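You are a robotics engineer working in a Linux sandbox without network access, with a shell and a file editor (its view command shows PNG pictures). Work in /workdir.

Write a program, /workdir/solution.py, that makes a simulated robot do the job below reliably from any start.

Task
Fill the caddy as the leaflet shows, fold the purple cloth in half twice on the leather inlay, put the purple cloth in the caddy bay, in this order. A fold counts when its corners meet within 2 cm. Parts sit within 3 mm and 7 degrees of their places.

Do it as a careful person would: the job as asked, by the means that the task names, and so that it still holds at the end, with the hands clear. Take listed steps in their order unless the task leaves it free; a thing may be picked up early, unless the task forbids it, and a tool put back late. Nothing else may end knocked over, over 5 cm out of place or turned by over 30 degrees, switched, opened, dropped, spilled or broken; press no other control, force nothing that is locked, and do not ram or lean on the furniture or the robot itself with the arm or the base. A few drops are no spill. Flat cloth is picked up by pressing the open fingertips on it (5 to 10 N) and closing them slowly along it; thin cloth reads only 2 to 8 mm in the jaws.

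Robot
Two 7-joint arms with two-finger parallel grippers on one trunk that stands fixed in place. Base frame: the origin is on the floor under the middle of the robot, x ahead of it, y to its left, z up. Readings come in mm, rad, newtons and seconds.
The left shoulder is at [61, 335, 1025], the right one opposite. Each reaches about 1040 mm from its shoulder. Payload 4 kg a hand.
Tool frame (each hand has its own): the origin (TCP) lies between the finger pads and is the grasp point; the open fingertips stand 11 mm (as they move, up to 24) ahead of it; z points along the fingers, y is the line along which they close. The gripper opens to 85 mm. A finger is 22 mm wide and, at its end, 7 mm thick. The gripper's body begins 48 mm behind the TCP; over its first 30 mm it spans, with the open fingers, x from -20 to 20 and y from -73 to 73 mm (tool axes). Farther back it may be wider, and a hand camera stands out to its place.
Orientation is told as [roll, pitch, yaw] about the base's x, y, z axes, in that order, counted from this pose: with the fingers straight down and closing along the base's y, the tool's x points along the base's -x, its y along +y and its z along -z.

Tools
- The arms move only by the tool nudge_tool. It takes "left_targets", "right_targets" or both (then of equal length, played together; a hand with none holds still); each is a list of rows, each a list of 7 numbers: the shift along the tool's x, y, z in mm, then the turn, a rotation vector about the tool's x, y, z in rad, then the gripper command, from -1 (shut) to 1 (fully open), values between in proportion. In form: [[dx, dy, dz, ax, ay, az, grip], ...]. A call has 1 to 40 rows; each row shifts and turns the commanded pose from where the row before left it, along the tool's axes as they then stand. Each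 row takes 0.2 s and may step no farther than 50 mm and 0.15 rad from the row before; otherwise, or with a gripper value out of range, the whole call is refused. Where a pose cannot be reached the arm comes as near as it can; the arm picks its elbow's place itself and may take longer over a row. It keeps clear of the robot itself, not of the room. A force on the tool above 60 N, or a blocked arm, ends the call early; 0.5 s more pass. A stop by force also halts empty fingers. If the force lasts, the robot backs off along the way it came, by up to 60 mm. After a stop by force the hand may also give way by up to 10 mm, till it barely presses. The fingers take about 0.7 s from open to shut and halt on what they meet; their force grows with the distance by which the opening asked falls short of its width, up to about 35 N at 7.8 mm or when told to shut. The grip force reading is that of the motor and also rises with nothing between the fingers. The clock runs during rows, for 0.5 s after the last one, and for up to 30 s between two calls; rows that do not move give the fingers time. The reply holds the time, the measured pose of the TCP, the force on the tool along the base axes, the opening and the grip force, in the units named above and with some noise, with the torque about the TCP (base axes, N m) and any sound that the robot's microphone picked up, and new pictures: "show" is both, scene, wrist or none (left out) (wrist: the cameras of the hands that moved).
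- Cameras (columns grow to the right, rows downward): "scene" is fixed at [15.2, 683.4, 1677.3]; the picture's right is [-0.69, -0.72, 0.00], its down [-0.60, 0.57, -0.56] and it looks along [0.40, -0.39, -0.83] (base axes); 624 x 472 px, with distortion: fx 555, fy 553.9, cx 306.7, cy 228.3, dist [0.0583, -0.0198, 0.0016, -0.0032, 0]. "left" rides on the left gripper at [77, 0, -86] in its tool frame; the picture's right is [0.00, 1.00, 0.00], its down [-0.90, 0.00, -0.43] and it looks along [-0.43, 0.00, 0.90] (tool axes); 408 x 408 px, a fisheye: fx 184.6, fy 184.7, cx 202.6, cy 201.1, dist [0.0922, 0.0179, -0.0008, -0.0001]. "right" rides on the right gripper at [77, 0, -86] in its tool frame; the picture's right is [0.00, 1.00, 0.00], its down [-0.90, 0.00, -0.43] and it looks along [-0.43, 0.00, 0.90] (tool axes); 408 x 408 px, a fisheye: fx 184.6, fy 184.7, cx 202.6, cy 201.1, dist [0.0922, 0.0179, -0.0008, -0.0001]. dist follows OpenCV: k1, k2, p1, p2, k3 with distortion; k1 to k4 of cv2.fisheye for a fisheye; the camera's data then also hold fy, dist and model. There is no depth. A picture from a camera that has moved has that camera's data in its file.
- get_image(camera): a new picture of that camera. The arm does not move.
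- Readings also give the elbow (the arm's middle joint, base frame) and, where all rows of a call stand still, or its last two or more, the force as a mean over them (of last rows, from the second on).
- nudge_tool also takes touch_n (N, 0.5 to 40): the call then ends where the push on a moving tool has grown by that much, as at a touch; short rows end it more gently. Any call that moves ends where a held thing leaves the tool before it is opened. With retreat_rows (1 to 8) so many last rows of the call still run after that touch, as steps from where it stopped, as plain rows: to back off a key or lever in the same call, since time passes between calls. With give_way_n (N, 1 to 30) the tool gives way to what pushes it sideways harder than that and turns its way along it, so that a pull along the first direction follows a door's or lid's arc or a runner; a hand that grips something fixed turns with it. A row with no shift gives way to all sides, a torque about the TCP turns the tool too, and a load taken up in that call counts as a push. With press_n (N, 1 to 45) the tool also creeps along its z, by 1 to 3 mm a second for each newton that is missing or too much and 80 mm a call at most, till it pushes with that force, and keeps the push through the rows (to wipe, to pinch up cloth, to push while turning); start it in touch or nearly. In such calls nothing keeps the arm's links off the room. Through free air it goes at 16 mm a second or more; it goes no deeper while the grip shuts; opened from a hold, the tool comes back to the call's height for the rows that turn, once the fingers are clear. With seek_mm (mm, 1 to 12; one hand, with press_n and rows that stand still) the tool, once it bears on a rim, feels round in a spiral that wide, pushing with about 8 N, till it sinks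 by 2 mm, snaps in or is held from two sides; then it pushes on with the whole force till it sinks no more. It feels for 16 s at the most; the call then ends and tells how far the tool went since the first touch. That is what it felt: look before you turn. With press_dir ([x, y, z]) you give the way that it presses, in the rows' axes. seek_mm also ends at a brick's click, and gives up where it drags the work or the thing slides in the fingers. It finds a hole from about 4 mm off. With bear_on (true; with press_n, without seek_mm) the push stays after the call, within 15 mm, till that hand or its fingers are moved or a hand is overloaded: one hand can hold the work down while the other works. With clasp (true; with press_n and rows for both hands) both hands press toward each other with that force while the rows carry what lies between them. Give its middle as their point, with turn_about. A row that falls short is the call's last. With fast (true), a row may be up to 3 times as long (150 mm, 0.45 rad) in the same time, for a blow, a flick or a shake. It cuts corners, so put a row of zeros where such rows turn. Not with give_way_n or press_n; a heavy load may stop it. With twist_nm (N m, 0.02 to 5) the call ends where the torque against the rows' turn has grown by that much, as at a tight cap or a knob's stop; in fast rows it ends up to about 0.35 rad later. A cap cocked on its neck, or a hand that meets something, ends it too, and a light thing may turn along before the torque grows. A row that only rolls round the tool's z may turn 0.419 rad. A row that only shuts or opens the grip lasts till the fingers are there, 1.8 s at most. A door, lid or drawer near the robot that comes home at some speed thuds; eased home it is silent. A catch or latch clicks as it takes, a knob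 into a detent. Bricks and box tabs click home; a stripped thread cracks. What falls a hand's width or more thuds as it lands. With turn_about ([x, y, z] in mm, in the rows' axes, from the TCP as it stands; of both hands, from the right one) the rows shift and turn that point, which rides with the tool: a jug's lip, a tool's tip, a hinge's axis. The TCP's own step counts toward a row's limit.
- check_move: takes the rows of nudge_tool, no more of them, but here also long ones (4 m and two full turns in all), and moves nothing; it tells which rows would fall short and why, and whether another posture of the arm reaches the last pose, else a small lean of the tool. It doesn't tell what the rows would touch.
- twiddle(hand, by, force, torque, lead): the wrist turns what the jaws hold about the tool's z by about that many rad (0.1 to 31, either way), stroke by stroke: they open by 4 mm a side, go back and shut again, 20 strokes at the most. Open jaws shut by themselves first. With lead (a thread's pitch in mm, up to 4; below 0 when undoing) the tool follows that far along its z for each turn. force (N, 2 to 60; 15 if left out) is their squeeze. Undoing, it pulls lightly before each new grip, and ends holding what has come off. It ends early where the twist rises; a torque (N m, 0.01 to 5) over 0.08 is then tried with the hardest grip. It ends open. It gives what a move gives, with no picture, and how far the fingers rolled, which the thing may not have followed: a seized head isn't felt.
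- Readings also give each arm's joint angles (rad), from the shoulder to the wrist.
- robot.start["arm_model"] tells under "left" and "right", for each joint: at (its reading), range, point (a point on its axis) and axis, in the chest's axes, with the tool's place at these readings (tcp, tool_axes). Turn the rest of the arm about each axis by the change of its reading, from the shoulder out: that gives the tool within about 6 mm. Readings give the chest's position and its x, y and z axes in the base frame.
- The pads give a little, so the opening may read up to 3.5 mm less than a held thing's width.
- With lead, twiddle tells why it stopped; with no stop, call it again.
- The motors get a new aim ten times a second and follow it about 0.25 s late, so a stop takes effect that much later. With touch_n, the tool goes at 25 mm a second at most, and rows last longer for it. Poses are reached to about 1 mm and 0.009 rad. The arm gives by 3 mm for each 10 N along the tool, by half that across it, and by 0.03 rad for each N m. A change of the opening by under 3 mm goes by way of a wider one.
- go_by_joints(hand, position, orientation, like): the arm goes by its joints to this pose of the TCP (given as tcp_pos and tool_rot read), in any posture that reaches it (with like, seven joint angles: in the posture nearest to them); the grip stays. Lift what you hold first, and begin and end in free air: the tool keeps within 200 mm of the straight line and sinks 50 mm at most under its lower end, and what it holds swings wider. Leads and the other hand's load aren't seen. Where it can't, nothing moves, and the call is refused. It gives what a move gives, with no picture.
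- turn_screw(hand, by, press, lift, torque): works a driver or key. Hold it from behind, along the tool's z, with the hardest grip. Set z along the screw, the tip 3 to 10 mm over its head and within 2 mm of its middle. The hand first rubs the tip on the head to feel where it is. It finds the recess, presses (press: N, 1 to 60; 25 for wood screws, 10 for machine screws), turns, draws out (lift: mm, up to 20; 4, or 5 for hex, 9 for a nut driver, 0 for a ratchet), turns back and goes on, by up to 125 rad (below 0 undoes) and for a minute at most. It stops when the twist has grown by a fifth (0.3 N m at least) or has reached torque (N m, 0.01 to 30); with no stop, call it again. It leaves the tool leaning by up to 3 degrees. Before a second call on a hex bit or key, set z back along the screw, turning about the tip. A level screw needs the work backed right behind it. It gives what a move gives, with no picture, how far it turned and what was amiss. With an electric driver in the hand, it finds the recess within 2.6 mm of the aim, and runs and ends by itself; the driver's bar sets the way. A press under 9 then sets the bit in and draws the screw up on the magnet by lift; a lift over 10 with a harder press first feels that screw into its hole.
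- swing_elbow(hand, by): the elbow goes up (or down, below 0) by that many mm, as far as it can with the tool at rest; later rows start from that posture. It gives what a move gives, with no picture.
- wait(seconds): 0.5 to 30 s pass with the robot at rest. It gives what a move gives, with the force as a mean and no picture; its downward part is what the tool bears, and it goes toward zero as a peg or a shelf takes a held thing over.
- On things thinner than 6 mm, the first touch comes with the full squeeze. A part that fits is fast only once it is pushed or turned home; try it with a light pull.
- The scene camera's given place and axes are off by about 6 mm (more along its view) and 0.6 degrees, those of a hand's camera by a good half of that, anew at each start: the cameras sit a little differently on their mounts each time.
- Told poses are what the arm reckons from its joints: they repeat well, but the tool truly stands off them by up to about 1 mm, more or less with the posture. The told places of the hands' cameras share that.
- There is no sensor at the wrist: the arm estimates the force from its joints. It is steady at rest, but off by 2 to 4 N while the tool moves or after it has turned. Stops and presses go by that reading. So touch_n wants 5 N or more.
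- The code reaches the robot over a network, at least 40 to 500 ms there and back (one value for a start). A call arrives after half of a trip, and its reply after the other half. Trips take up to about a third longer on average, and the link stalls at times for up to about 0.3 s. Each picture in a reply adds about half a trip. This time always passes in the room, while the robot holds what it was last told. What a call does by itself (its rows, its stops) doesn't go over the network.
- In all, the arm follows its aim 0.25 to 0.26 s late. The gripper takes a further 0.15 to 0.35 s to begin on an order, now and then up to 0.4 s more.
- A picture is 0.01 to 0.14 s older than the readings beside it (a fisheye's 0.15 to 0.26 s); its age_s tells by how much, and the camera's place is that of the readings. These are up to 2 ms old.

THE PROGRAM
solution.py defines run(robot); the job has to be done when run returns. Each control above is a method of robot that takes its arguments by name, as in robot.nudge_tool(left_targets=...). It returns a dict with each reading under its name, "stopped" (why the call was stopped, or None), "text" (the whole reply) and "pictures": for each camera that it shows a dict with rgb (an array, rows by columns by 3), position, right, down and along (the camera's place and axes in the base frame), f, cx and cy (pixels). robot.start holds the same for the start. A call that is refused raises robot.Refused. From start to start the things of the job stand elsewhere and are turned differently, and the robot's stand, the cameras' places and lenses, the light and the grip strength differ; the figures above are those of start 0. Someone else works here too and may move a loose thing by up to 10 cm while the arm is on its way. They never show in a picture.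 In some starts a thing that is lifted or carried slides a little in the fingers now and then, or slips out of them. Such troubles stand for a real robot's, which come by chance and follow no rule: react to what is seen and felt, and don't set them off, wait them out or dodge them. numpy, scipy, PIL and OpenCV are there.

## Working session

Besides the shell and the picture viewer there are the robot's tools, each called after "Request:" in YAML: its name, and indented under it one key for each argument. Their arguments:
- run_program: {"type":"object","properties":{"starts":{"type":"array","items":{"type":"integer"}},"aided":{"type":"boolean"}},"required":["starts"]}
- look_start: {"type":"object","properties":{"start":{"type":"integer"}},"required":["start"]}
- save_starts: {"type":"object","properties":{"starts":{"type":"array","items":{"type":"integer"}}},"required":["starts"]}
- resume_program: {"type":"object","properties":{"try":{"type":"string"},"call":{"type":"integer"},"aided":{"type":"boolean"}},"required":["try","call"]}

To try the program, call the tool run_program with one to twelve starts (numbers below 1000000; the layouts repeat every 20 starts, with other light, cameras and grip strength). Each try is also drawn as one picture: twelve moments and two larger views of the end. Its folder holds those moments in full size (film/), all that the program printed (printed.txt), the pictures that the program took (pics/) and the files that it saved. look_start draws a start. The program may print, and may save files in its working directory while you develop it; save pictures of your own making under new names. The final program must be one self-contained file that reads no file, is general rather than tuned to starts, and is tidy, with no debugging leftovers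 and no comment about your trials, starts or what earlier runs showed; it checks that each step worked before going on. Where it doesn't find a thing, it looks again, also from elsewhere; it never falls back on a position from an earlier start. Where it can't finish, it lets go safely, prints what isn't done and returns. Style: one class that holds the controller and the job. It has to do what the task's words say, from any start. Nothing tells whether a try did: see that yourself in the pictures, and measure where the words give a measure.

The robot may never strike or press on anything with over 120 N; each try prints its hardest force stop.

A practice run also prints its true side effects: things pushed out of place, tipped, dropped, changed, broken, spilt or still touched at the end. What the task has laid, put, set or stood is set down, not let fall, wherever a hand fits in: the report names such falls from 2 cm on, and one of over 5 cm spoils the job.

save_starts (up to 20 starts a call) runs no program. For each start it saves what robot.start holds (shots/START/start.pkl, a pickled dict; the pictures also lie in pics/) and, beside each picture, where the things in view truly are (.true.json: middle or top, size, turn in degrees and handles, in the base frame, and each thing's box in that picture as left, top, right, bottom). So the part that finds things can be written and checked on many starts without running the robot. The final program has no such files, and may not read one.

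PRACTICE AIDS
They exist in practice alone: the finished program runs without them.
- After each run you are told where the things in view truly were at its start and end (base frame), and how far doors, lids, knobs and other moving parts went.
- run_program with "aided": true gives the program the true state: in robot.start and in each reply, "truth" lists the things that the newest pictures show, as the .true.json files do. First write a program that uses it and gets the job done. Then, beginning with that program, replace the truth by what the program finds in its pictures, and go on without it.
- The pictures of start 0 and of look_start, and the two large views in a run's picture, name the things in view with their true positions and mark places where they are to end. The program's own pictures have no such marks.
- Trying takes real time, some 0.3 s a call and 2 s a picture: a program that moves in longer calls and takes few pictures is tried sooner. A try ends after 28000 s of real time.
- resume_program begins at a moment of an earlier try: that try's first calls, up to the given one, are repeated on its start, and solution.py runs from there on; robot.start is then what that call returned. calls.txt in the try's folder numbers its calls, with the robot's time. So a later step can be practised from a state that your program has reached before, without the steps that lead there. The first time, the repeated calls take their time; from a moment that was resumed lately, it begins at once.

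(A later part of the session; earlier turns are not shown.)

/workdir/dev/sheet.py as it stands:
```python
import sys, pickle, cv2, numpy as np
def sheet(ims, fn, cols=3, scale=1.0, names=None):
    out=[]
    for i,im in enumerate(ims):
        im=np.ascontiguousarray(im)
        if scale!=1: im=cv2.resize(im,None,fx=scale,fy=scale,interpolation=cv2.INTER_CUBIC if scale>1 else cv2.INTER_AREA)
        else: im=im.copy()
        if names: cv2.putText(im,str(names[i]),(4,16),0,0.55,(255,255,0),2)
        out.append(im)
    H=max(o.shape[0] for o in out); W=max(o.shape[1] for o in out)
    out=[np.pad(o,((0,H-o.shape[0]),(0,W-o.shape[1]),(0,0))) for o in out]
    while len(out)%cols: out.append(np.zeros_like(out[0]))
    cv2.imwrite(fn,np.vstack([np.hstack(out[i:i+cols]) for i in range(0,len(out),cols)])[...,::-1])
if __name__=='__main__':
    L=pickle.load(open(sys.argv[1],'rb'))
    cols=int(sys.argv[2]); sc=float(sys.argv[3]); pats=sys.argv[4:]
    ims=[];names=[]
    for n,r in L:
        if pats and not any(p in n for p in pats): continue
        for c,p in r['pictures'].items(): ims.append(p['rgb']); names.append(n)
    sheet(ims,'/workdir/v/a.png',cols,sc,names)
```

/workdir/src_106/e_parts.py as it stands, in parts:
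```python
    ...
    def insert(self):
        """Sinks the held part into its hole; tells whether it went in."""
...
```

```bash
cd /workdir; cat src/a_head.py | sed -n 1,140p; cat dev/lastpics.py; ls dev | head -100
```

```text
"""Fills the silver care caddy, folds the cloth twice and puts it in the caddy's bay.

Lengths are in mm and angles in degrees. A pose is [x, y, z, heading, tilt, roll]: the TCP, the way
that the hand camera stands out, how far the camera is raised, and the roll about the heading.
"""
from collections import namedtuple
from contextlib import suppress
from functools import cached_property
from itertools import product
from types import SimpleNamespace

import cv2
import numpy as np
from scipy.optimize import least_squares, minimize
from scipy.spatial.transform import Rotation

HANDS = ('left', 'right')
UP = np.array([0.0, 0.0, 1.0])
CORNERS = np.array([(-1.0, -1, 0), (1, -1, 0), (1, 1, 0), (-1, 1, 0)])

# Robot
UPPER_ARM, FOREARM, HAND_LENGTH, FULL_OPENING = 421.0, 314.0, 309.5, 85.0
EASY_JOINTS = [-0.3, 0.5, -0.6, 1.6, 0.3, 1.15, -0.5]
HOME = {'left': np.array([430.0, 330, 1060, 0, 10, 0]), 'right': np.array([400.0, -520, 1060, 0, 10, 0])}
FINGERS_DOWN = np.diag([1.0, -1.0, -1.0])
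CAMERA_PLACE = np.array([77.0, 0.0, -87.0])
CAMERA_TURN = Rotation.from_euler('xyz', [-25.47, 0, 90], degrees=True).as_matrix()

# Things of the job
TABLE_Z, CLEAR_Z = 740.0, 870.0  # with its TCP at CLEAR_Z a hand passes over every part
WORK_MIDDLE, WORK_HALF = np.array([520.0, 150.0, TABLE_Z]), np.array([340.0, 560.0])
INLAY_SIDE, CLOTH_SIDE = 370.0, 250.0
SIDE_ROOM = 480.0  # the left wrist goes no farther than this to the left of the inlay's middle
LEAFLET_WIDTH, LEAFLET_HEIGHT, LEAFLET_LEAN = 420.0, 265.0, 135.0
CADDY_SIZE, CADDY_HEIGHT, HOLE_DEPTH = np.array([312.0, 194.0]), 27.5, 23.0
BAY_MIDDLE, BAY_SIZE = np.array([-56.5, 0.0]), np.array([182.0, 187.0])

# Each colour ranges from a pale tone to a deep one: redness, blueness and lightness, as in View.tone_of.
# Glossy black takes its hue from what it mirrors.
COLOURS = {
    'white': ((0.0, 0.0, 0.5), (0.1, -0.12, -0.3)), 'black': ((0.05, -0.08, -0.7), (0.1, -0.16, -1.7)),
    'green': ((-0.17, -0.32, -0.4), (-0.45, -0.58, -1.3)), 'blue': ((-0.12, 0.24, -0.4), (-0.3, 0.48, -1.2)),
    'ochre': ((0.25, -0.58, -0.35), (0.3, -1.15, -0.95)), 'yellow': ((0.1, -0.44, 0.25), (0.24, -0.68, -0.55)),
    'brown': ((0.24, -0.3, -0.3), (0.3, -0.45, -1.3)), 'orange': ((0.45, -0.38, -0.4), (0.68, -0.95, -1.0)),
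    'red': ((0.56, -0.14, -0.7), (1.05, -0.45, -1.35)), 'glossy': ((0.2, -0.1, -1.25), (0.2, -0.1, -1.7)),
    'brass': ((0.42, -0.4, -0.4), (0.25, -0.9, -0.6))}
TONE_SPREADS = np.array([(0.2, 0.3, 0.2) if name == 'glossy' else (0.08, 0.1, 0.25) for name in COLOURS], np.float32)
LEAST_STANDING_OUT = np.float32([0.25 * (name == 'white') for name in COLOURS])  # white blends with the tray
ROOM_HUE = np.array([0.2, -0.25])  # redness and blueness of the whole workplace, without a colour cast
CLOTH_GLOW = (0.05, 0.38, 0.0)  # what the cloth adds to the tone of a side that is lit from it
TOP_LIGHT = (0.0, 0.0, 0.55)  # what a side gains when its part lies, so that it is lit from above

# A part is a stack of cylinders (from, to, radius, colour); its hole is (x, y, radius) on the caddy.
# The parts are listed as the leaflet has them: first the three large ones, then the four small ones.
Part = namedtuple('Part', 'name width height grip_at hole bands')
PARTS = (
    Part('silver dip jar', 48, 50, 46, (123.8, 59.5, 24.2), ((0, 37, 23.7, 'white'), (37, 48.5, 23.7, 'blue'))),
    Part('rinse bottle', 32, 74, 52, (125.8, -61.5, 16.3),
         ((0, 58, 15.7, 'green'), (58, 60, 13.7, 'green'), (60, 74, 8.75, 'black'))),
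    Part('polish bottle', 38, 80, 58, (125.8, -3.0, 19.3),
         ((0, 64, 18.5, 'blue'), (64, 66.5, 14.8, 'blue'), (66.5, 79, 11.75, 'white'))),
    Part('rouge stick', 27, 58, 50, (66.1, 65.4, 13.85), ((0, 41, 13, 'red'), (41, 57, 13.1, 'yellow'))),
    Part('wax stick', 19, 60, 50, (66.1, -26.8, 9.9), ((0, 46, 9.2, 'orange'), (46, 59, 9.1, 'black'))),
    Part('swab tube', 23, 64, 52, (66.1, 17.8, 11.85), ((0, 51, 11.1, 'ochre'), (51, 63, 11.1, 'white'))),
    Part('dusting brush', 19, 72, 60, (66.1, -68.5, 7.8),
         ((0, 38, 6.75, 'glossy'), (38, 51, 7.6, 'brass'), (51, 58, 7.6, 'brown'), (58, 69.5, 8.6, 'brown'))),
)
LABEL_DEPTH = 22.0  # a label may cover so much of the upper end of a part's body

# In a fold both hands pinch the cloth on its middle line, lift it until it hangs double and lay it down along
# a path of (ahead, up, roll). The roll lets the layers leave the fingers with little bend, so that they end level.
# start: where both arms lay it easily, and what is ahead; the left hand is on the left of that way.
# cameras: 1 for outward. shift and skew: of the pinched line from the middle line.
# opening: of the fingers as they come down; only a wide one gathers a lower layer too. thickest: of a sound pinch.
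# open_sides: whether each hand is at a side without a crease. insets: how far in from the edge each comes down.
# flaps: how much of a single layer a sound pinch leaves free, behind it and ahead of it.
# passes: how often the cloth is laid before the hands let go; each pass takes slack out of the upper layer.
# size: of the folded cloth, along the way and across it. way_out: how the open fingers leave the path's end.
Fold = namedtuple('Fold', 'start cameras shift skew opening thickest open_sides insets flaps passes size path way_out')
FOLDS = (
    Fold((340, 200, 0), -1, -0.5, -0.6, 44, 5.5, (1, 1), (8, 9), (102, 107), 3, (CLOTH_SIDE / 2, CLOTH_SIDE),
         ((0, 125, 0), (0, 120, 0), (10, 112, 0), (50, 105, 0), (90, 88, 0), (125, 62, 0), (158, 30, 0), (180, 12, 0),
          (190, 5, 0)), ((0, 25, 0), (0, 70, 0))),
    Fold((445, 290, -95), 1, 1, -0.6, 80, 14, (0, 1), (12, 13), None, 1, (CLOTH_SIDE / 2, CLOTH_SIDE / 2),
         ((0, 111, 15), (0, 101, 15), (16, 89, 20), (58, 74, 35), (95, 52, 50), (120, 26, 50), (140, 11, 50),
          (153, 5, 50)), ((25, 25, -5), (40, 70, -14))),
)
LEAST_LEAN, FLAP_LEEWAY = 10, 8
# For each attempt at a pinch: a change of the shift, and how much narrower a single layer is gathered.
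ATTEMPTS = ((0, 0), (1, 0), (0, 0), (0, 12), (1, 0), (0, 0), (1, 0))
# The folded cloth hangs from a pinch near its middle. It lands trailing its corners, so that none tucks under.
CARRY_GRIPS = ((10, 12), (10, 8), (10, 15), (10, 5), (10, 12), (10, 8))  # ahead and aside from the cloth's middle
CARRY_TURN = 12  # fingers that close a little askew gather a ridge with a round top
LANDING = ((-16, -58, 125), (-16, -58, 85), (-16, -54, 62), (8, 4, 18), (8, 0, 11))
Grip = namedtuple('Grip', 'across camera lean')  # a hand's place on the middle line, and how it stands there
Sighting = namedtuple('Sighting', 'foot axis score contrast')
Outline = namedtuple('Outline', 'corners border')  # the cloth from above; its corners go anticlockwise
# How the left hand holds a part when that is upright: its tilt, and its TCP from the part's foot.
Hold = namedtuple('Hold', 'part tilt ahead up')


class Trouble(Exception):
    """A step did not work out."""
# lastpics.py run [starts] -> for each start the looks at the cloth from straight above
import sys,glob,json,cv2,numpy as np,os
sys.path.insert(0,'/workdir/dev')
from sheet import sheet
from PIL import Image
ims=[];names=[]
for run in sorted(glob.glob('/workdir/runs/%s_*'%sys.argv[1])):
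    if len(sys.argv)>2 and run[-3:] not in sys.argv[2:]: continue
    F=[f for f in sorted(glob.glob(run+'/pics/*_left.png')) if abs(json.load(open(f[:-3]+'json'))['position'][2]-987)<10]
    G=[f for f,g in zip(F,F[1:]+['999']) if int(os.path.basename(g)[:3])-int(os.path.basename(f)[:3])>2]
    for f in G[-4:]:
        im=np.array(Image.open(f).convert('RGB'))[40:240,90:310]; ims.append(im); names.append(run[-3:]+' '+os.path.basename(f)[:3])
sheet(ims,'/workdir/v/a.png',8,0.85,names)
all.py
base.py
base2.py
cam.py
cl.py
cn.sh
d2.sh
dg.sh
e1.py
e10.py
e11.py
e12.py
e13.py
e14.py
e15.py
e16.py
e17.py
e18.py
e19.py
e2.py
e20.py
e21.py
e22.py
e23.py
e3.py
e4.py
e5.py
e6.py
e7.py
e8.py
e9.py
ed.py
h1.py
hs.py
lastpics.py
lib.py
m0.py
m1.py
m10.py
m11.py
m12.py
m13.py
m14.py
m15.py
m16.py
m17.py
m18.py
m19.py
m2.py
m20.py
m21.py
m22.py
m23.py
m24.py
m25.py
m26.py
m27.py
m28.py
m29.py
m3.py
m30.py
m31.py
m32.py
m33.py
m34.py
m35.py
m36.py
m37.py
m38.py
m4.py
m5.py
m6.py
m7.py
m8.py
m9.py
nn.sh
p1.py
pick.py
queue.txt
score.py
shape.py
sheet.py
show.py
slides.py
strips.py
t1.py
t10.py
t11.py
t12.py
t13.py
t14.py
t15.py
t16.py
t17.py
t18.py
t19.py
t2.py
t20.py
t21.py
t22.py
```

```bash
cd /workdir; for s in 813 824 826 817 815; do echo == $s; d=runs/106_start$s; ls $d; wc -l $d/calls.txt; done; tail -150 runs/106_start813/calls.txt | cut -c1-170
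```

```text
== 813
calls.txt
film
film.png
pics
printed.txt
solution.py
289 runs/106_start813/calls.txt
== 824
calls.txt
film
film.png
pics
printed.txt
solution.py
417 runs/106_start824/calls.txt
== 826
calls.txt
film
film.png
pics
printed.txt
solution.py
282 runs/106_start826/calls.txt
== 817
calls.txt
film
film.png
pics
printed.txt
solution.py
248 runs/106_start817/calls.txt
== 815
calls.txt
film
film.png
pics
printed.txt
solution.py
255 runs/106_start815/calls.txt
140 254.3 s nudge_tool
141 257.8 s nudge_tool
142 258.8 s nudge_tool
143 259.8 s nudge_tool
144 260.8 s nudge_tool
145 263.0 s nudge_tool
146 264.4 s nudge_tool
147 270.8 s nudge_tool
148 271.6 s nudge_tool
149 273.9 s nudge_tool
150 274.9 s nudge_tool
151 275.9 s nudge_tool
152 276.9 s nudge_tool
153 279.2 s nudge_tool
154 281.0 s nudge_tool
155 282.9 s nudge_tool
156 285.1 s swing_elbow
157 288.4 s nudge_tool
158 289.2 s nudge_tool
159 290.9 s nudge_tool
160 291.7 s nudge_tool
161 294.4 s nudge_tool
162 295.2 s nudge_tool
163 298.2 s nudge_tool
164 299.2 s nudge_tool
165 300.2 s nudge_tool
166 301.2 s nudge_tool
167 303.4 s nudge_tool
168 304.8 s nudge_tool
169 309.6 s nudge_tool
170 310.4 s nudge_tool
171 312.6 s nudge_tool
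172 313.6 s nudge_tool
173 314.6 s nudge_tool
174 315.6 s nudge_tool
175 318.1 s nudge_tool
176 319.9 s nudge_tool
177 321.6 s nudge_tool
178 324.1 s nudge_tool
179 324.9 s nudge_tool
180 327.5 s nudge_tool
181 328.3 s nudge_tool
182 330.0 s nudge_tool
183 330.8 s nudge_tool
184 334.6 s nudge_tool
185 337.8 s nudge_tool
186 339.2 s swing_elbow
187 341.4 s nudge_tool
188 342.4 s nudge_tool
189 342.5 s check_move
190 343.3 s nudge_tool
191 344.9 s nudge_tool
192 345.9 s nudge_tool
193 346.9 s nudge_tool
194 347.9 s nudge_tool
195 348.7 s nudge_tool
196 361.2 s nudge_tool
197 363.0 s nudge_tool
198 368.4 s nudge_tool
199 369.6 s nudge_tool
200 371.2 s nudge_tool
201 372.4 s nudge_tool
202 375.8 s nudge_tool
203 377.0 s nudge_tool
204 378.2 s nudge_tool
205 379.8 s nudge_tool
206 380.5 s nudge_tool
207 383.7 s nudge_tool
208 387.4 s nudge_tool
209 388.2 s nudge_tool
210 389.6 s nudge_tool
211 390.3 s nudge_tool
212 394.1 s nudge_tool
213 397.3 s nudge_tool
214 399.1 s nudge_tool
215 400.1 s nudge_tool
216 400.2 s check_move
217 401.0 s nudge_tool
218 402.6 s nudge_tool
219 403.6 s nudge_tool
220 404.6 s nudge_tool
221 405.6 s nudge_tool
222 406.4 s nudge_tool
223 413.7 s nudge_tool
224 415.5 s nudge_tool
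225 416.3 s nudge_tool
226 421.8 s nudge_tool
227 426.0 s nudge_tool
228 431.9 s nudge_tool
229 436.0 s nudge_tool
230 441.8 s nudge_tool
231 446.0 s nudge_tool
232 447.8 s nudge_tool
233 449.0 s nudge_tool
234 450.4 s nudge_tool
235 451.6 s nudge_tool
236 453.4 s nudge_tool
237 454.2 s nudge_tool
238 457.4 s nudge_tool
239 461.0 s nudge_tool
240 461.8 s nudge_tool
241 463.5 s nudge_tool
242 469.5 s nudge_tool
243 472.9 s nudge_tool
244 474.6 s nudge_tool
245 474.7 s check_move
246 475.5 s nudge_tool
247 477.2 s nudge_tool
248 478.2 s nudge_tool
249 490.0 s nudge_tool
250 491.8 s nudge_tool
251 496.4 s nudge_tool
252 500.4 s nudge_tool
253 502.4 s nudge_tool
254 503.6 s nudge_tool
255 505.2 s nudge_tool
256 508.0 s nudge_tool
257 510.1 s nudge_tool
258 510.9 s nudge_tool
259 516.9 s nudge_tool
260 518.9 s nudge_tool
261 519.7 s nudge_tool
262 522.2 s nudge_tool
263 523.0 s nudge_tool
264 526.9 s nudge_tool
265 527.7 s nudge_tool
266 529.6 s nudge_tool
267 530.6 s nudge_tool
268 531.6 s nudge_tool
269 532.6 s nudge_tool
270 539.6 s nudge_tool
271 541.0 s nudge_tool
272 543.0 s nudge_tool
273 545.2 s nudge_tool
274 547.2 s nudge_tool
275 548.6 s nudge_tool
276 550.4 s nudge_tool
277 552.6 s nudge_tool
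278 554.2 s nudge_tool
279 556.0 s nudge_tool
280 558.0 s nudge_tool
281 562.1 s nudge_tool
282 565.7 s nudge_tool
283 573.3 s nudge_tool
284 575.0 s nudge_tool
285 577.8 s nudge_tool
286 578.6 s nudge_tool
287 580.0 s nudge_tool
288 580.8 s nudge_tool
289 581.7 s nudge_tool
```

```bash
cd /workdir; sed -i 's/G\[-4:\]/G[-8:]/' dev/lastpics.py; python3 dev/lastpics.py 106 813 824 826 817; cat dev/queue.txt | head; cat mk.sh; ls src
```

```text
0 1,
1 2,
#!/bin/bash
# mk.sh [devmain [run call]...]
cd /workdir; if [ -n "$1" ]; then cat src/[a-z]_*.py dev/wrap.py dev/$1.py > solution.py; else cat src/[a-z]_*.py > solution.py; fi
if [ -n "$2" ]; then shift; python - "$@" >> solution.py <<'P'
import sys,pickle,base64,os
a=sys.argv[1:]; S=[]
for r,n in zip(a[::2],a[1::2]):
    S.append((base64.b64encode(pickle.load(open('runs/'+r+'/snap.pkl','rb'))[int(n)]),int(n)))
print('\nSTATE=%r'%S)
P
fi
python -c "import ast;ast.parse(open('solution.py').read())"; python -m pyflakes solution.py 2>/dev/null | head
a_head.py
b_geom.py
c_view.py
c_wparts.py
c_xcloth.py
d_ctl.py
e_parts.py
f_cloth.py
```

View /workdir/v/a.png

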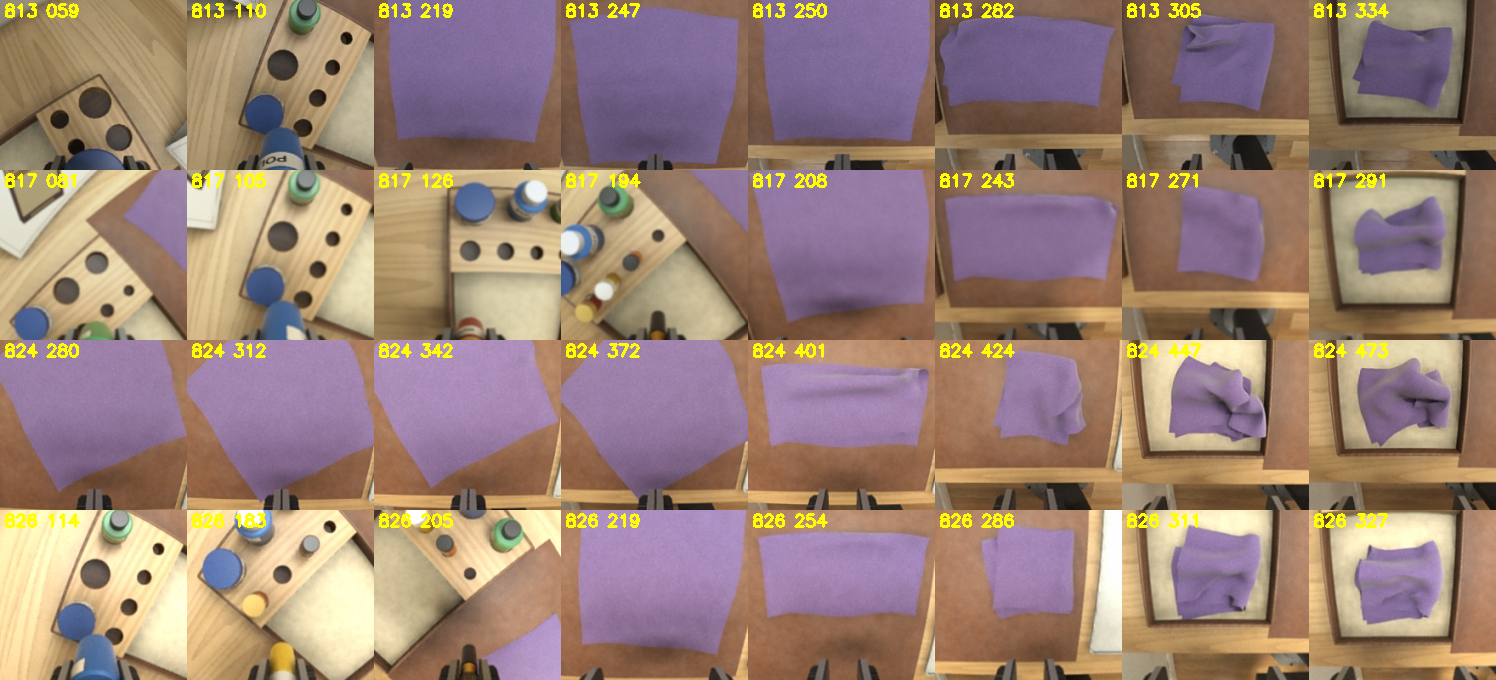

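```bash
cd /workdir; ls runs/106_start824/pics | grep png | tr '\n' ' ' | cut -c1-3000; echo; for r in runs/097_* runs/105_* runs/106_*; do echo -n "$(basename $r | cut -c1-3,10-):$(wc -l < $r/calls.txt) "; done; echo; sed -n 1,200p src/c_xcloth.py
```

```text
000_left.png 000_right.png 000_scene.png 011_left.png 014_left.png 016_left.png 019_left.png 023_left.png 026_left.png 028_left.png 033_left.png 035_left.png 038_left.png 040_left.png 043_left.png 046_left.png 049_left.png 051_left.png 054_left.png 065_left.png 074_left.png 076_left.png 079_left.png 085_left.png 096_left.png 099_left.png 101_left.png 111_left.png 121_left.png 124_left.png 126_left.png 132_left.png 142_left.png 145_left.png 147_left.png 156_left.png 164_left.png 166_left.png 168_left.png 174_left.png 184_left.png 186_left.png 188_left.png 197_left.png 207_left.png 209_left.png 212_left.png 219_left.png 225_left.png 225_right.png 228_left.png 228_right.png 243_left.png 245_left.png 252_left.png 258_left.png 258_right.png 262_left.png 262_right.png 278_left.png 280_left.png 287_left.png 293_left.png 293_right.png 296_left.png 296_right.png 310_left.png 312_left.png 320_left.png 325_left.png 325_right.png 328_left.png 328_right.png 342_left.png 349_left.png 354_left.png 354_right.png 357_left.png 357_right.png 370_left.png 372_left.png 378_left.png 401_left.png 407_left.png 424_left.png 427_left.png 429_left.png 445_left.png 447_left.png 449_left.png 471_left.png 473_left.png 

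097700:243 097701:229 097702:239 097703:239 097704:246 097705:253 097706:251 097707:268 097708:245 097709:276 097710:234 097711:246 105800:252 105801:250 105802:238 105803:263 105804:252 105805:260 105806:247 105807:241 105808:335 105809:304 105810:264 105811:319 106812:238 106813:289 106814:250 106815:255 106816:254 106817:248 106818:260 106819:307 106820:249 106821:247 106824:417 106826:282 


# ---------------------------------------------------------------- the cloth

def find_cloth(view, middle, z):
    """The outline of the largest purple patch at the height z, or None without one."""
    grid = level_grid(np.r_[middle[:2], z], 320, 1.0)
    purple = (np.nan_to_num(seen_at([view], 'purple', grid)) > 0.5).astype(np.uint8)
    patches, _ = cv2.findContours(cv2.morphologyEx(purple, cv2.MORPH_OPEN, np.ones((3, 3))),
                                  cv2.RETR_EXTERNAL, cv2.CHAIN_APPROX_NONE)
    patch = max(patches, key=cv2.contourArea, default=None)
    if patch is None or cv2.contourArea(patch) < 2500:
        return None
    border = grid[patch[:, 0, 1], patch[:, 0, 0]]
    yaw = cv2.minAreaRect(border[:, :2].astype(np.float32))[2]
    outward = border @ yawed(yaw) @ CORNERS.T
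    weights = np.exp((outward - outward.max(0)) / 1.5)
    return Outline((weights / weights.sum(0)).T @ border, border)


def cloth_axis(cloth, near):
    """The direction of the cloth's sides that is nearest to an azimuth."""
    sides = cloth.corners - np.roll(cloth.corners, 1, 0)
    direction = azimuth((norm(sides)[:, None] ** 2 * toward(4 * azimuth(sides))).sum(0)) / 4
    return near + wrap(direction - near, 90)


def cloth_size(cloth, direction):
    """Its extent along a direction and across it."""
    return np.ptp(cloth.border @ yawed(direction), axis=0)[:2]


def pinch_points(cloth, fold):
    """Each hand's point on the line that halves the cloth's open sides at a right angle."""
    corners = cloth.corners[(cloth.corners @ toward(cloth_axis(cloth, fold.start[2]) - 90)).argsort()]
    sides = np.array([pair[(pair @ toward(fold.start[2])).argsort()] for pair in (corners[:2], corners[2:])])
    back, front = np.average(sides, 0, fold.open_sides)
    axes = yawed(azimuth(front - back) + fold.skew)
    middle = (front + back) / 2 + fold.shift * axes[:, 0]
    border = (cloth.border - middle) @ axes
    across = border[abs(border[:, 0]) < 22, 1]
    edges = {side: across[side * across > side * across.mean()].mean() for side in (1, -1)}
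    return {hand: middle + (edges[side] - side * inset) * axes[:, 1]
            for hand, side, inset in zip(HANDS, (1, -1), fold.insets)}


def has_moved(cloth, view):
    """Whether the outline fits the picture no better where it is than a little way off."""
    shifts = np.vstack([np.zeros(3), 12 * toward(np.arange(0, 360, 45)), 20 * toward(np.arange(0, 360, 30))])
    border = cloth.border[::4] + shifts[:, None]
    outward = 5 * unit(cloth.border[::4] - cloth.corners.mean(0))
    edge = seen_at([view], 'purple', border - outward) - seen_at([view], 'purple', border + outward)
    fits = np.nansum(edge * (norm(border - view.place) < 300), 1)
    return fits[0] < fits[1:].max() + 5


def seen_ends(view, pick, across):
    """How far the cloth is seen to reach behind the pinched line and ahead of it, in a band across that line."""
    ahead = np.arange(-150.0, 151)
    band = np.array([placed(pick, np.outer(ahead, [1, 0, 0]) + [0, across + aside, -2]) for aside in (-4, 0, 4)])
    blueness = np.nan_to_num(seen_at([view], 'blueness', band), nan=-0.3).mean(0)
    rise = np.convolve(blueness, [1, 1, 1, 0, -1, -1, -1], 'same') * (abs(abs(ahead) - 105) < 40)
    return -ahead[(rise * (ahead < 0)).argmax()], ahead[(rise * (ahead > 0)).argmin()]


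def outline_ends(cloth, pick, across):
    """The same for a measured outline."""
    border = (cloth.border - pick[:3]) @ yawed(pick[3])
    ahead = border[abs(border[:, 1] - across) < 4, 0]
    return -ahead.min() - 0.5, ahead.max() - 0.5
```

```bash
cd /workdir; python3 - <<'E'
import sys; sys.path.insert(0,'dev')
from sheet import sheet
from PIL import Image; import numpy as np
ims=[];names=[]
for n in (228,262,296,328,357):
    for h in ('left','right'):
        ims.append(np.array(Image.open(f'runs/106_start824/pics/{n}_{h}.png').convert('RGB'))); names.append(f'{n} {h}')
sheet(ims,'v/a.png',4,0.9,names)
E
sed -n 190,330p runs/106_start824/calls.txt | awk '{printf "%s:%s ", $1,$2}'
```

```text
190:445.0 191:447.1 192:448.6 193:452.4 194:454.0 195:455.9 196:457.8 197:459.0 198:463.0 199:466.7 200:470.2 201:471.4 202:473.2 203:474.5 204:477.9 205:482.0 206:484.3 207:486.5 208:488.2 209:488.8 210:490.1 211:492.3 212:493.7 213:495.1 214:496.5 215:497.6 216:504.9 217:508.3 218:510.5 219:511.9 220:519.3 221:520.9 222:523.2 223:524.9 224:528.7 225:530.4 226:532.7 227:536.5 228:537.6 229:540.1 230:544.9 231:549.0 232:552.3 233:553.4 234:555.3 235:556.5 236:560.1 237:564.5 238:566.7 239:569.9 240:572.2 241:572.8 242:574.0 243:576.2 244:577.7 245:579.1 246:580.5 247:581.7 248:592.5 249:594.6 250:596.0 251:602.1 252:603.8 253:605.7 254:607.3 255:611.1 256:612.8 257:614.3 258:616.1 259:617.2 260:621.6 261:624.6 262:627.7 263:629.0 264:630.9 265:632.1 266:635.6 267:640.1 268:642.3 269:644.5 270:645.9 271:646.4 272:647.6 273:649.8 274:651.2 275:652.5 276:654.0 277:655.2 278:665.7 279:667.8 280:669.1 281:674.5 282:676.2 283:678.5 284:680.3 285:683.9 286:686.1 287:687.4 288:691.1 289:692.7 290:697.8 291:699.0 292:702.2 293:703.4 294:706.8 295:711.1 296:714.3 297:715.8 298:716.4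 299:717.6 300:719.9 301:721.4 302:723.6 303:724.9 304:726.1 305:739.6 306:741.8 307:743.0 308:750.2 309:751.8 310:753.8 311:755.4 312:759.2 313:760.8 314:762.4 315:763.9 316:765.1 317:769.5 318:772.7 319:773.9 320:775.8 321:777.0 322:780.5 323:784.8 324:787.0 325:788.3 326:788.9 327:790.0 328:792.2 329:793.7 330:795.1 
```

View /workdir/v/a.png

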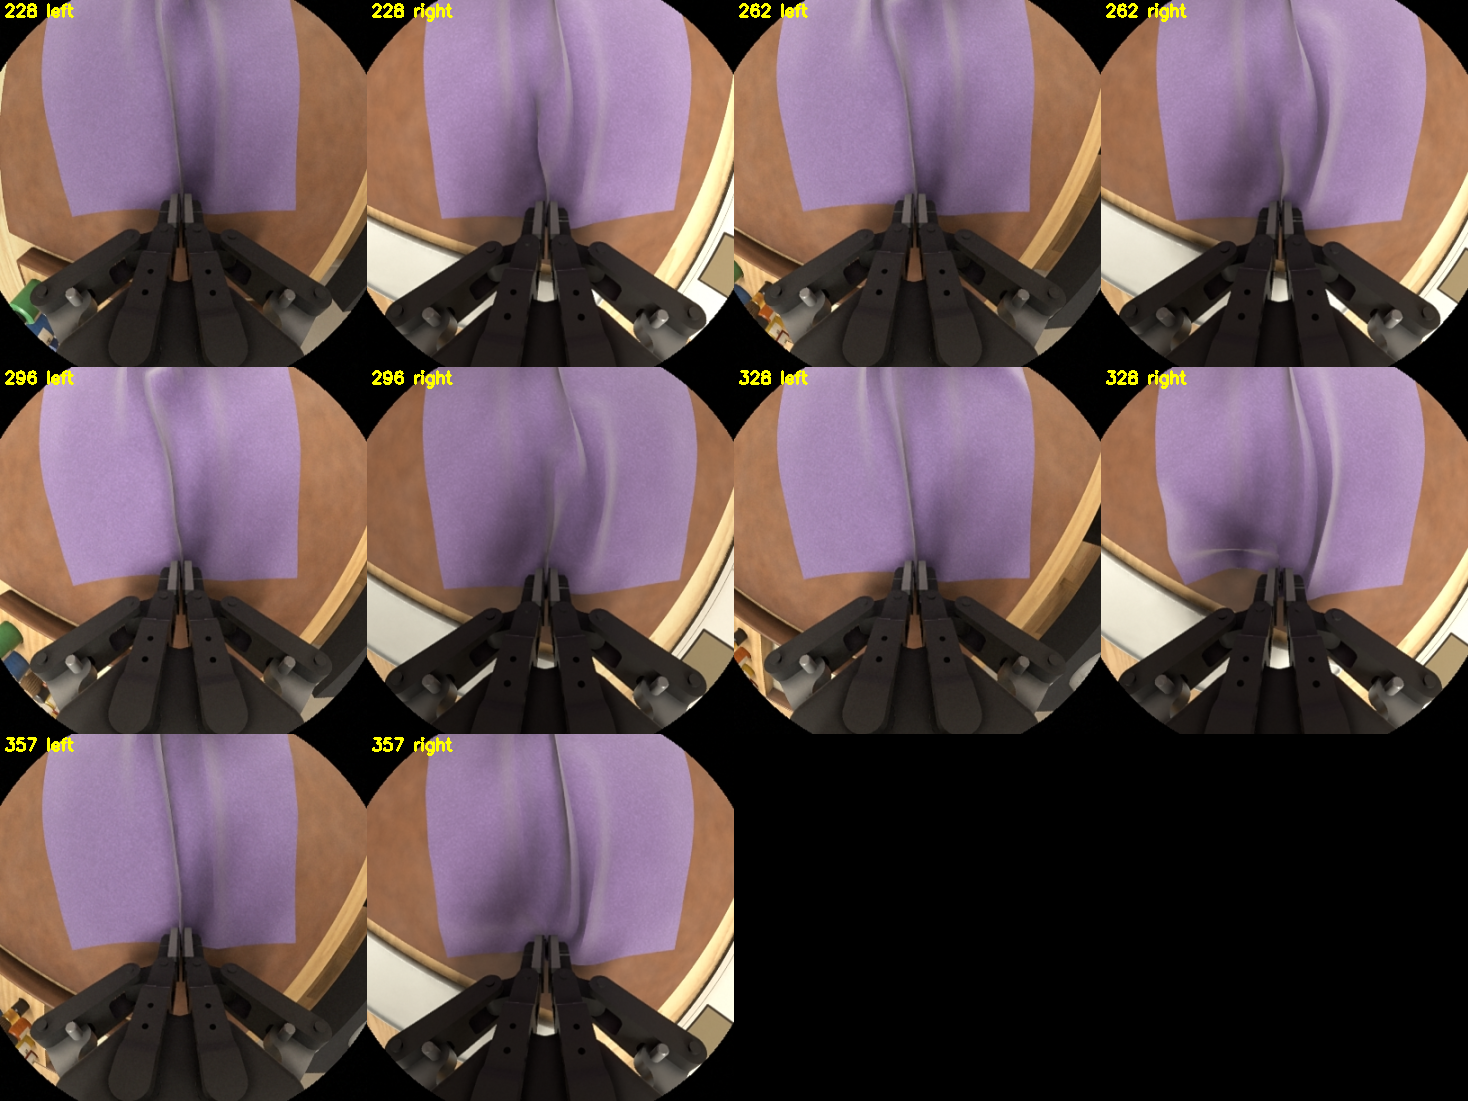

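```bash
cd /workdir; grep -n -i "torque" dev/*.py src/*.py src_0*/*.py | cut -c1-220 | head -20; sed -n '/def move/,/def go/p;/def settle/,/^$/p' src/d_ctl.py; grep -n "def tips_at" -A14 src/b_geom.py; grep -n "def tool_axes" -A8 src/b_geom.py; cat dev/wrap.py; cat dev/m38.py
```

```text
    def move(self, paths, step=45.0, rest=0, **options):
        """Plays the paths; tells whether they were played to their end."""
        rows, ends = self.rows(paths, step)
        for hand in paths:
            rows[hand] += [[0.0] * 6 + rows[hand][-1][6:]] * rest
        for first in range(0, len(rows[hand]), 40):
            targets = {hand + '_targets': rows[hand][first:first + 40] for hand in paths}
            self.reply = self.robot.nudge_tool(**targets, **options)
            whole = not self.reply['stopped'] and 'out of reach' not in self.reply['text']
            if not whole:
                break
        for hand, end in ends.items():
            self.aim[hand], self.opening[hand] = end[:6], end[6]
            error = self.pose(hand) - end[:6]
            settled = whole and 'press_n' not in options and norm(error[:3]) < 3
            self.aim[hand] = end[:6] + error * (0.5 if settled else 1.0)
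        return whole

    def in_reach(self, paths):
        rows, _ = self.rows(paths, 150, 0.4)
        return 'short' not in self.robot.check_move(**{hand + '_targets': rows[hand] for hand in paths})['text']

    def go(self, hand, *poses, **options):
    def settle(self, goals, within=0.4):
        """Trims the hands until they read their goals."""
        for _ in range(3):
            if all(norm(self.pose(hand)[:3] - goal[:3]) < within for hand, goal in goals.items()):
                break
            self.move({hand: [goal] for hand, goal in goals.items()}, rest=1)

64:def tips_at(point, angles, opening=0.0):
65-    """The pose with the middle of the fingertips over the point and their lowest edge level with it."""
66-    pose = np.concatenate(np.broadcast_arrays(point, angles), -1, dtype=float)
67-    axes = tool_axes(pose)
68-    pose[..., :3] -= axes[..., 2] * tip_length(opening)
69-    pose[..., 2] += abs(axes[..., 2, :2]) @ [10, opening / 2 + 6]
70-    return pose
71-
72-
73-def arm_strain(shoulder, poses):
74-    """For each pose, 0 where the arm stands easily, rising to 1 near a joint's end or a straight wrist."""
75-    poses = np.atleast_2d(poses)
76-    axes = tool_axes(poses)
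77-    fingers, camera = axes[:, :, 2], axes[:, :, 0]
78-    reach = wrist_of(poses) - shoulder
40:def tool_axes(pose):
41-    angles = np.asarray(pose, float)[..., [3, 5, 4]] * [1, 1, -1]
42-    axes = Rotation.from_euler('ZXY', angles.reshape(-1, 3), degrees=True).as_matrix() @ FINGERS_DOWN
43-    return axes.reshape(*angles.shape, 3)
44-
45-
46-def wrist_of(pose):
47-    return pose[..., :3] - HAND_LENGTH * tool_axes(pose)[..., 2]
48-

# ======== development wrapper
import pickle, traceback, inspect
np.set_printoptions(suppress=True, precision=1, linewidth=250)
NOTES=open('notes.txt','w'); LOG=[]; T={}; JOB=[None]; SNAP={}; STATE=None; N0=0
def freeze(j):
    d={k:v for k,v in j.__dict__.items() if k not in('robot','reply','leaflet_points')}
    d['seen']={PARTS.index(p):tuple(v) for p,v in j.seen.items()}; d['waiting']=[PARTS.index(p) for p in j.waiting]
    d['held']=j.held and (PARTS.index(j.held.part),*j.held[1:])
    d['cloth']=j.cloth and tuple(j.cloth)
    return pickle.dumps(d)
def thaw(j,b):
    import base64
    d=pickle.loads(base64.b64decode(b)); d.pop('leaflet_points',None)
    d['seen']={PARTS[i]:Sighting(*v) for i,v in d.get('seen',{}).items()}; d['waiting']=[PARTS[i] for i in d.get('waiting',[])]
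    d['held']=d.get('held') and Hold(PARTS[d['held'][0]],*d['held'][1:])
    d['cloth']=d.get('cloth') and Outline(*d['cloth'])
    j.__dict__.update(d)
    if j.leaflet is not None: j.leaflet_points=leaflet_points(j.leaflet)
    for h in HANDS: j.aim[h]=j.pose(h)
def say(*a): print(*a, file=NOTES, flush=True)
def tfoot(n): return np.array(T[n]['centre'][:2]+[T[n]['foot_top_z'][0]],float)
class Spy:
    def __init__(s,r): s.r=r; s.start=r.start; s.Refused=r.Refused; s.n=0; s.far=0; s.farn=0; s.was=set(); s.note(r.start,'start')
    def note(s,rep,name):
        j=JOB[0]; held=j.held.part.name if j and j.held else None
        for t in rep.get('truth',[]):
            o=T.get(t['name'])
            if o and 'centre' in t and t['name']!=held and t['name'] not in s.was and 'cloth' not in t['name'] and norm(np.array(t['centre'])-o['centre'])>3: say('   MOVED',s.n,rep['t'],t['name'],o['centre'],t['centre'],o.get('yaw'),t.get('yaw'),'tilt',t.get('tilt'),'tcp',rep['left_tcp_pos'])
            T[t['name']]=t
            if t['name']!=held: s.was.discard(t['name'])
        if held: s.was.add(held)
        if rep.get('pictures') and name!='start':
            st=[f.function for f in inspect.stack()[2:7]]
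            r={k:v for k,v in rep.items() if k!='truth'}; r['T']=dict(T); r['n']=s.n; r['held']=held
            LOG.append(('/'.join(x for x in st if x not in('look','f','<listcomp>','g'))[:40],r))
    def __getattr__(s,name):
        def f(**k):
            j=JOB[0]
            if j: SNAP[s.n]=freeze(j)
            s.n+=1
            rep=getattr(s.r,name)(**k)
            if name!='check_move':
                if (rep['stopped'] and 'touch_n' not in k) or ('out of reach' in rep['text'] and name!='swing_elbow'): say('   STOP',s.n,rep['t'],name,(rep['stopped'] or rep['text'][-300:])[:200],rep['left_tcp_pos'])
                if name=='go_by_joints': say('   joints',k['hand'],s.n,rep[k['hand']+'_joint angles'])
                for l in rep['text'].split('\n'):
                    if 'sound' in l or 'heard' in l: say('   SOUND',s.n,l[:150])
                s.note(rep,name)
                if j and j.inlay is not None and rep['left_elbow'][1]-j.inlay[1]>s.far: s.far=rep['left_elbow'][1]-j.inlay[1]; s.farn=s.n
            return rep
        return f
def spy(name,after):
    old=getattr(CaddyJob,name)
    def g(self,*a,**k):
        try: out=old(self,*a,**k)
        except Trouble as e: say('   TROUBLE in',name,self.robot.n,e); raise
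        try: after(self,out,*a,**k)
        except Exception as e: say('   (spy',name,repr(e),')')
        return out
    setattr(CaddyJob,name,g)
def _scan(j,o,**k): say('scan',j.robot.n,' '.join('%s %.2f%s e%.0f'%(p.name[:3],s.score,'L'*int(s.axis[2]<.5),norm((middle_of(p,s)-T[p.name]['centre'])[:2]) if p.name in T else -1) for p,s in j.seen.items()))
def _grasp(j,o,p):
    s=j.seen[p]; say(p.name[:6],j.robot.n,'t%.0f'%j.reply['t'],'score %.2f %.1f'%(s.score,s.contrast),'err',(middle_of(p,s)-T[p.name]['centre']) if p.name in T else '','pose',j.aim['left'][3:5],'hold',np.array(j.held[1:]),'w',j.width('left'),'q',np.array(j.reply['left_joint angles'])[[2,4,5,6]])
spy('scan',_scan); spy('grasp',_grasp)
spy('survey',lambda j,o:say('survey',j.robot.n,j.inlay,j.leaflet,j.caddy,np.round(j.mount*[1,1,1,10,10,10,100],1)))
spy('insert',lambda j,o:say('      in',o,j.robot.n,j.aim['left'][3:5],j.caddy))
spy('set_down',lambda j,o:say('      set down',j.robot.n,j.aim['left']))
spy('find_holes',lambda j,o,v:say('   find_holes',j.robot.n,j.caddy))
def run(robot):
    j=JOB[0]=CaddyJob(Spy(robot))
    if STATE:
        import base64
        j.which=int(np.argmin([norm(pickle.loads(base64.b64decode(b))['aim']['left'][:3]-robot.start['left_tcp_pos']) for b,n in STATE])); w=j.which
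        thaw(j,STATE[w][0]); j.robot.n=STATE[w][1]; j.which=w
    try: main(j)
    except Exception: say(traceback.format_exc()); print(traceback.format_exc()[-100:])
    say('end',j.robot.n,j.reply['t'],'elbow',j.robot.far,j.robot.farn)
    st={k:v for k,v in j.__dict__.items() if k not in('robot','reply','seen','waiting','held','cloth')}
    SNAP[j.robot.n]=freeze(j); pickle.dump(SNAP,open('snap.pkl','wb')); pickle.dump(st,open('state.pkl','wb')); pickle.dump(LOG,open('log.pkl','wb'))

def tcorners(): return np.array(T['purple cloth']['own_corners'])
def spread(C): return max(norm(a-b) for a in C for b in C)
def pairs(C): return np.array([norm(C[i]-C[k]) for i in range(4) for k in range(i)])
def ftips(j): return {h:(j.pose(h)[:3]+tip_length(0)*tool_axes(j.pose(h))[:,2]) for h in HANDS}
def cstate(j):
    C=tcorners(); o=j.cloth
    if norm(C[0]-C[3])>150 and norm(C[0]-C[1])>150: return 'flat %s'%C.mean(0)[:2]
    if norm(C[0]-C[1])>150:
        D=C@yawed(azimuth(C[0]+C[3]-C[1]-C[2])-90); return 'strip top-bottom L %s R %s len %.0f at %s'%((D[3]-D[0]).round().astype(int),(D[2]-D[1]).round().astype(int),norm(C[3]-C[2]),C.mean(0)[:2].round())
    C=C[np.argsort([1,2,3,0])] if 0 else C[[3,0,1,2]]
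    D=(C-C.mean(0))@yawed(cloth_axis(o,-95)); return 'SPREAD %.0f (c3 c0 c1 c2) along %s across %s z %s'%(spread(C),D[:,0].round().astype(int),D[:,1].round().astype(int),(C[:,2]-740).astype(int))
spy('look_at_cloth',lambda j,o,*a:say('cloth',j.robot.n,'size',cloth_size(o,cloth_axis(o,0)).round().astype(int),cstate(j)))
spy('plan_lay',lambda j,o,*a:say('  lay',j.robot.n,o[0,[0,1,3]],'lean',[g.lean for g in a[2].values()],'half %.0f'%a[2]['left'].across))
RUB0=CaddyJob.rub
def _rub(j,o,op,f):
    if f>6 and len(op)==2: pk(j,'pinched')
    elif f>6: say('  rub',j.robot.n,'w',[j.width(h) for h in op])
spy('rub',_rub)
def _pm(j,o,ahead,aside,*a,**k):
    way=cloth_axis(j.cloth,-95); B=(j.cloth.border-j.cloth.corners.mean(0))@yawed(way)-[ahead,aside,0]; y=B[abs(B[:,0])<12,1]
    say('  pinch_middle',o,ahead,aside,a,'edges %.1f %.1f'%(y[y>0].mean(),y[y<0].mean()))
spy('pinch_middle',_pm)
def peek(j,tag,m,way,hands=('left',)):
    j.move({h:[j.aim[h]] for h in hands},show='wrist'); C=tcorners()
    say('  ',tag,'w',[j.width(h) for h in hands],((C-np.r_[m[:2],740])@yawed(way)).round().astype(int).tolist(),'spread %.0f'%spread(C))
def pk(j,tag,hands=HANDS):
    j.move({h:[j.aim[h]] for h in hands},show='wrist'); C=tcorners(); t=ftips(j)
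    way=azimuth(t['left']-t['right'])-90; D=(C-t['right'])@yawed(way)
    say('  pk',tag,j.robot.n,'w',j.width('left'),j.width('right'),'along',D[:,0].round().astype(int),'across',D[:,1].round().astype(int),'d %.0f'%norm(t['left']-t['right']),'tz %.1f %.1f'%(t['left'][2]-740,t['right'][2]-740))

TIP0=CaddyJob.tip_ridge
def _tip(j,*rolls):
    w=j.width('left'); n=j.robot.n; TIP0(j,*rolls)
    if w>6: say('    tip',rolls,j.robot.n-n,'w',w,'>',j.width('left'))
CaddyJob.tip_ridge=_tip
HM0=has_moved
def has_moved(c,v):
    o=HM0(c,v)
    if o: say('  has_moved!',JOB[0].robot.n,c.corners.mean(0),tcorners().mean(0))
    return o
def layout():
    c=T['purple cloth']['centre'][:2]; return int(np.argmin([norm(np.subtract(c,x)) for x in LAYOUTS]))
LAYOUTS=[[504.0, 230.0], [422.0, 228.0], [503.0, 75.0], [521.0, 229.0], [546.0, 206.0], [580.0, 127.0], [472.0, 251.0], [583.0, 235.0], [422.0, 228.0], [394.0, 142.0], [580.0, 118.0], [494.0, 92.0], [434.0, 97.0], [572.0, 129.0], [583.0, 237.0], [571.0, 279.0], [465.0, 148.0], [622.0, 128.0], [566.0, 131.0], [427.0, 141.0]]
def index(j): return int(np.argmin(norm(np.array(PRINTS)-j.robot.start['pictures']['scene']['position'])))
def quick(j):
    j.survey()
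    for _ in range(4):
        j.seen={p:Sighting(tfoot(p.name),UP,1.0,0.0) for p in j.waiting}
        try:
            for p in [p for p in j.waiting if tfoot(p.name)[1]-j.inlay[1]>-200]: j.stow(p)
            break
        except Trouble: j.recover(); j.look([450,0,1060,0,25,0])
    j.look_at_cloth()
def hp(j,tag,hands=('right',)):
    j.move({h:[j.aim[h]] for h in hands},show='wrist'); C=tcorners()[[3,0,1,2]]; t=ftips(j)
    way=azimuth(t['left']-t['right'])-90; D=(C-t['right'])@yawed(way)
    say('   ',tag,j.robot.n,'w',j.width('left'),j.width('right'),'al',D[:,0].round().astype(int),'ac',D[:,1].round().astype(int),'z',(C[:,2]-740).astype(int))
def cp(j,tag):
    j.move({'left':[j.aim['left']]},show='wrist'); C=tcorners()[[3,0,1,2]]; D=(C-ftips(j)['left'])@yawed(j.aim['left'][3])
    say('   ',tag,j.robot.n,'w',j.width('left'),'al',D[:,0].round().astype(int),'ac',D[:,1].round().astype(int),'z',D[:,2].round().astype(int))
PRINTS= [[297.7, -591.6, 1414.7], [155.2, 216.2, 1815.6], [42.5, -885.1, 1531.8], [189.6, -529.1, 1478.9], [161.8, -795.9, 1706.2], [245.5, -443.6, 1585.2], [38.9, -776.4, 1689.5], [46.1, -22.3, 1760.1], [180.7, -496.2, 1515.9], [246.9, -530.3, 1491.7], [-64.0, -1052.0, 1962.7], [-141.8, -1073.3, 1901.2]]
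def watch():
    hc=CaddyJob.has_cloth; so=CaddyJob.spread_out; lh=CaddyJob.lift_hands
    def has_cloth(j,hands,least=0.7,most=np.inf):
        if least==0.3: hp(j,'hang' if j.aim['left'][2]>820 else 'laid',HANDS)
        return hc(j,hands,least,most)
    def spread_out(j):
        if j.opening['left']==0: cp(j,'cdown')
        so(j)
    def lift_hands(j,hands,by):
        if by==130: cp(j,'c0')
        lh(j,hands,by)
    CaddyJob.has_cloth=has_cloth; CaddyJob.spread_out=spread_out; CaddyJob.lift_hands=lift_hands
def variant():
    import fcntl
    with open('/workdir/dev/queue.txt','r+') as f:
        fcntl.flock(f,fcntl.LOCK_EX); L=f.read().strip().split('\n'); f.seek(0); f.truncate(); f.write('\n'.join(L[1:]+L[:1])+'\n')
    say('VARIANT',L[0]); return eval(L[0].split(' ',1)[1])
I=lambda x:' '.join('%d'%v for v in np.round(x))
def cq(j,tag):
    j.move({'left':[j.aim['left']]},show='wrist'); C=tcorners()[[3,0,1,2]]; D=(C-ftips(j)['left'])@yawed(j.aim['left'][3]-CARRY_TURN)
    say('    '+tag,j.robot.n,'w',j.width('left'),'ac',I(D[:,1]),'z',I(D[:,2]))
def main(j):
    global FOLDS
    passes,=variant()
    FOLDS=(FOLDS[0],FOLDS[1]._replace(passes=passes))
    lh=CaddyJob.lift_hands; hc=CaddyJob.has_cloth
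    def lift_hands(j,hands,by):
        if by==130: cq(j,'cpin')
        lh(j,hands,by)
    def has_cloth(j,hands,least=0.7,most=np.inf):
        if least==0.3 and j.aim['left'][2]<820 and norm(tcorners()[0]-tcorners()[3])<100 and cloth_size(j.cloth,0).min()<200:
            j.move({'right':[j.aim['right']]},show='wrist'); C=tcorners()[[3,0,1,2]]; D=(C-C.mean(0))@yawed(-95)
            say('    laid %.0f'%spread(C),'al',I(D[:,0]),'ac',I(D[:,1]))
        return hc(j,hands,least,most)
    CaddyJob.lift_hands=lift_hands; CaddyJob.has_cloth=has_cloth
    spy('are_even',lambda j,o,f,fold:say('    flaps',f.round().astype(int).tolist(),o))
    quick(j); j.fold_cloth(FOLDS[0]); j.fold_cloth(FOLDS[1])
    try: j.stow_cloth()
    except Trouble as e: say('TROUBLE',e)
```

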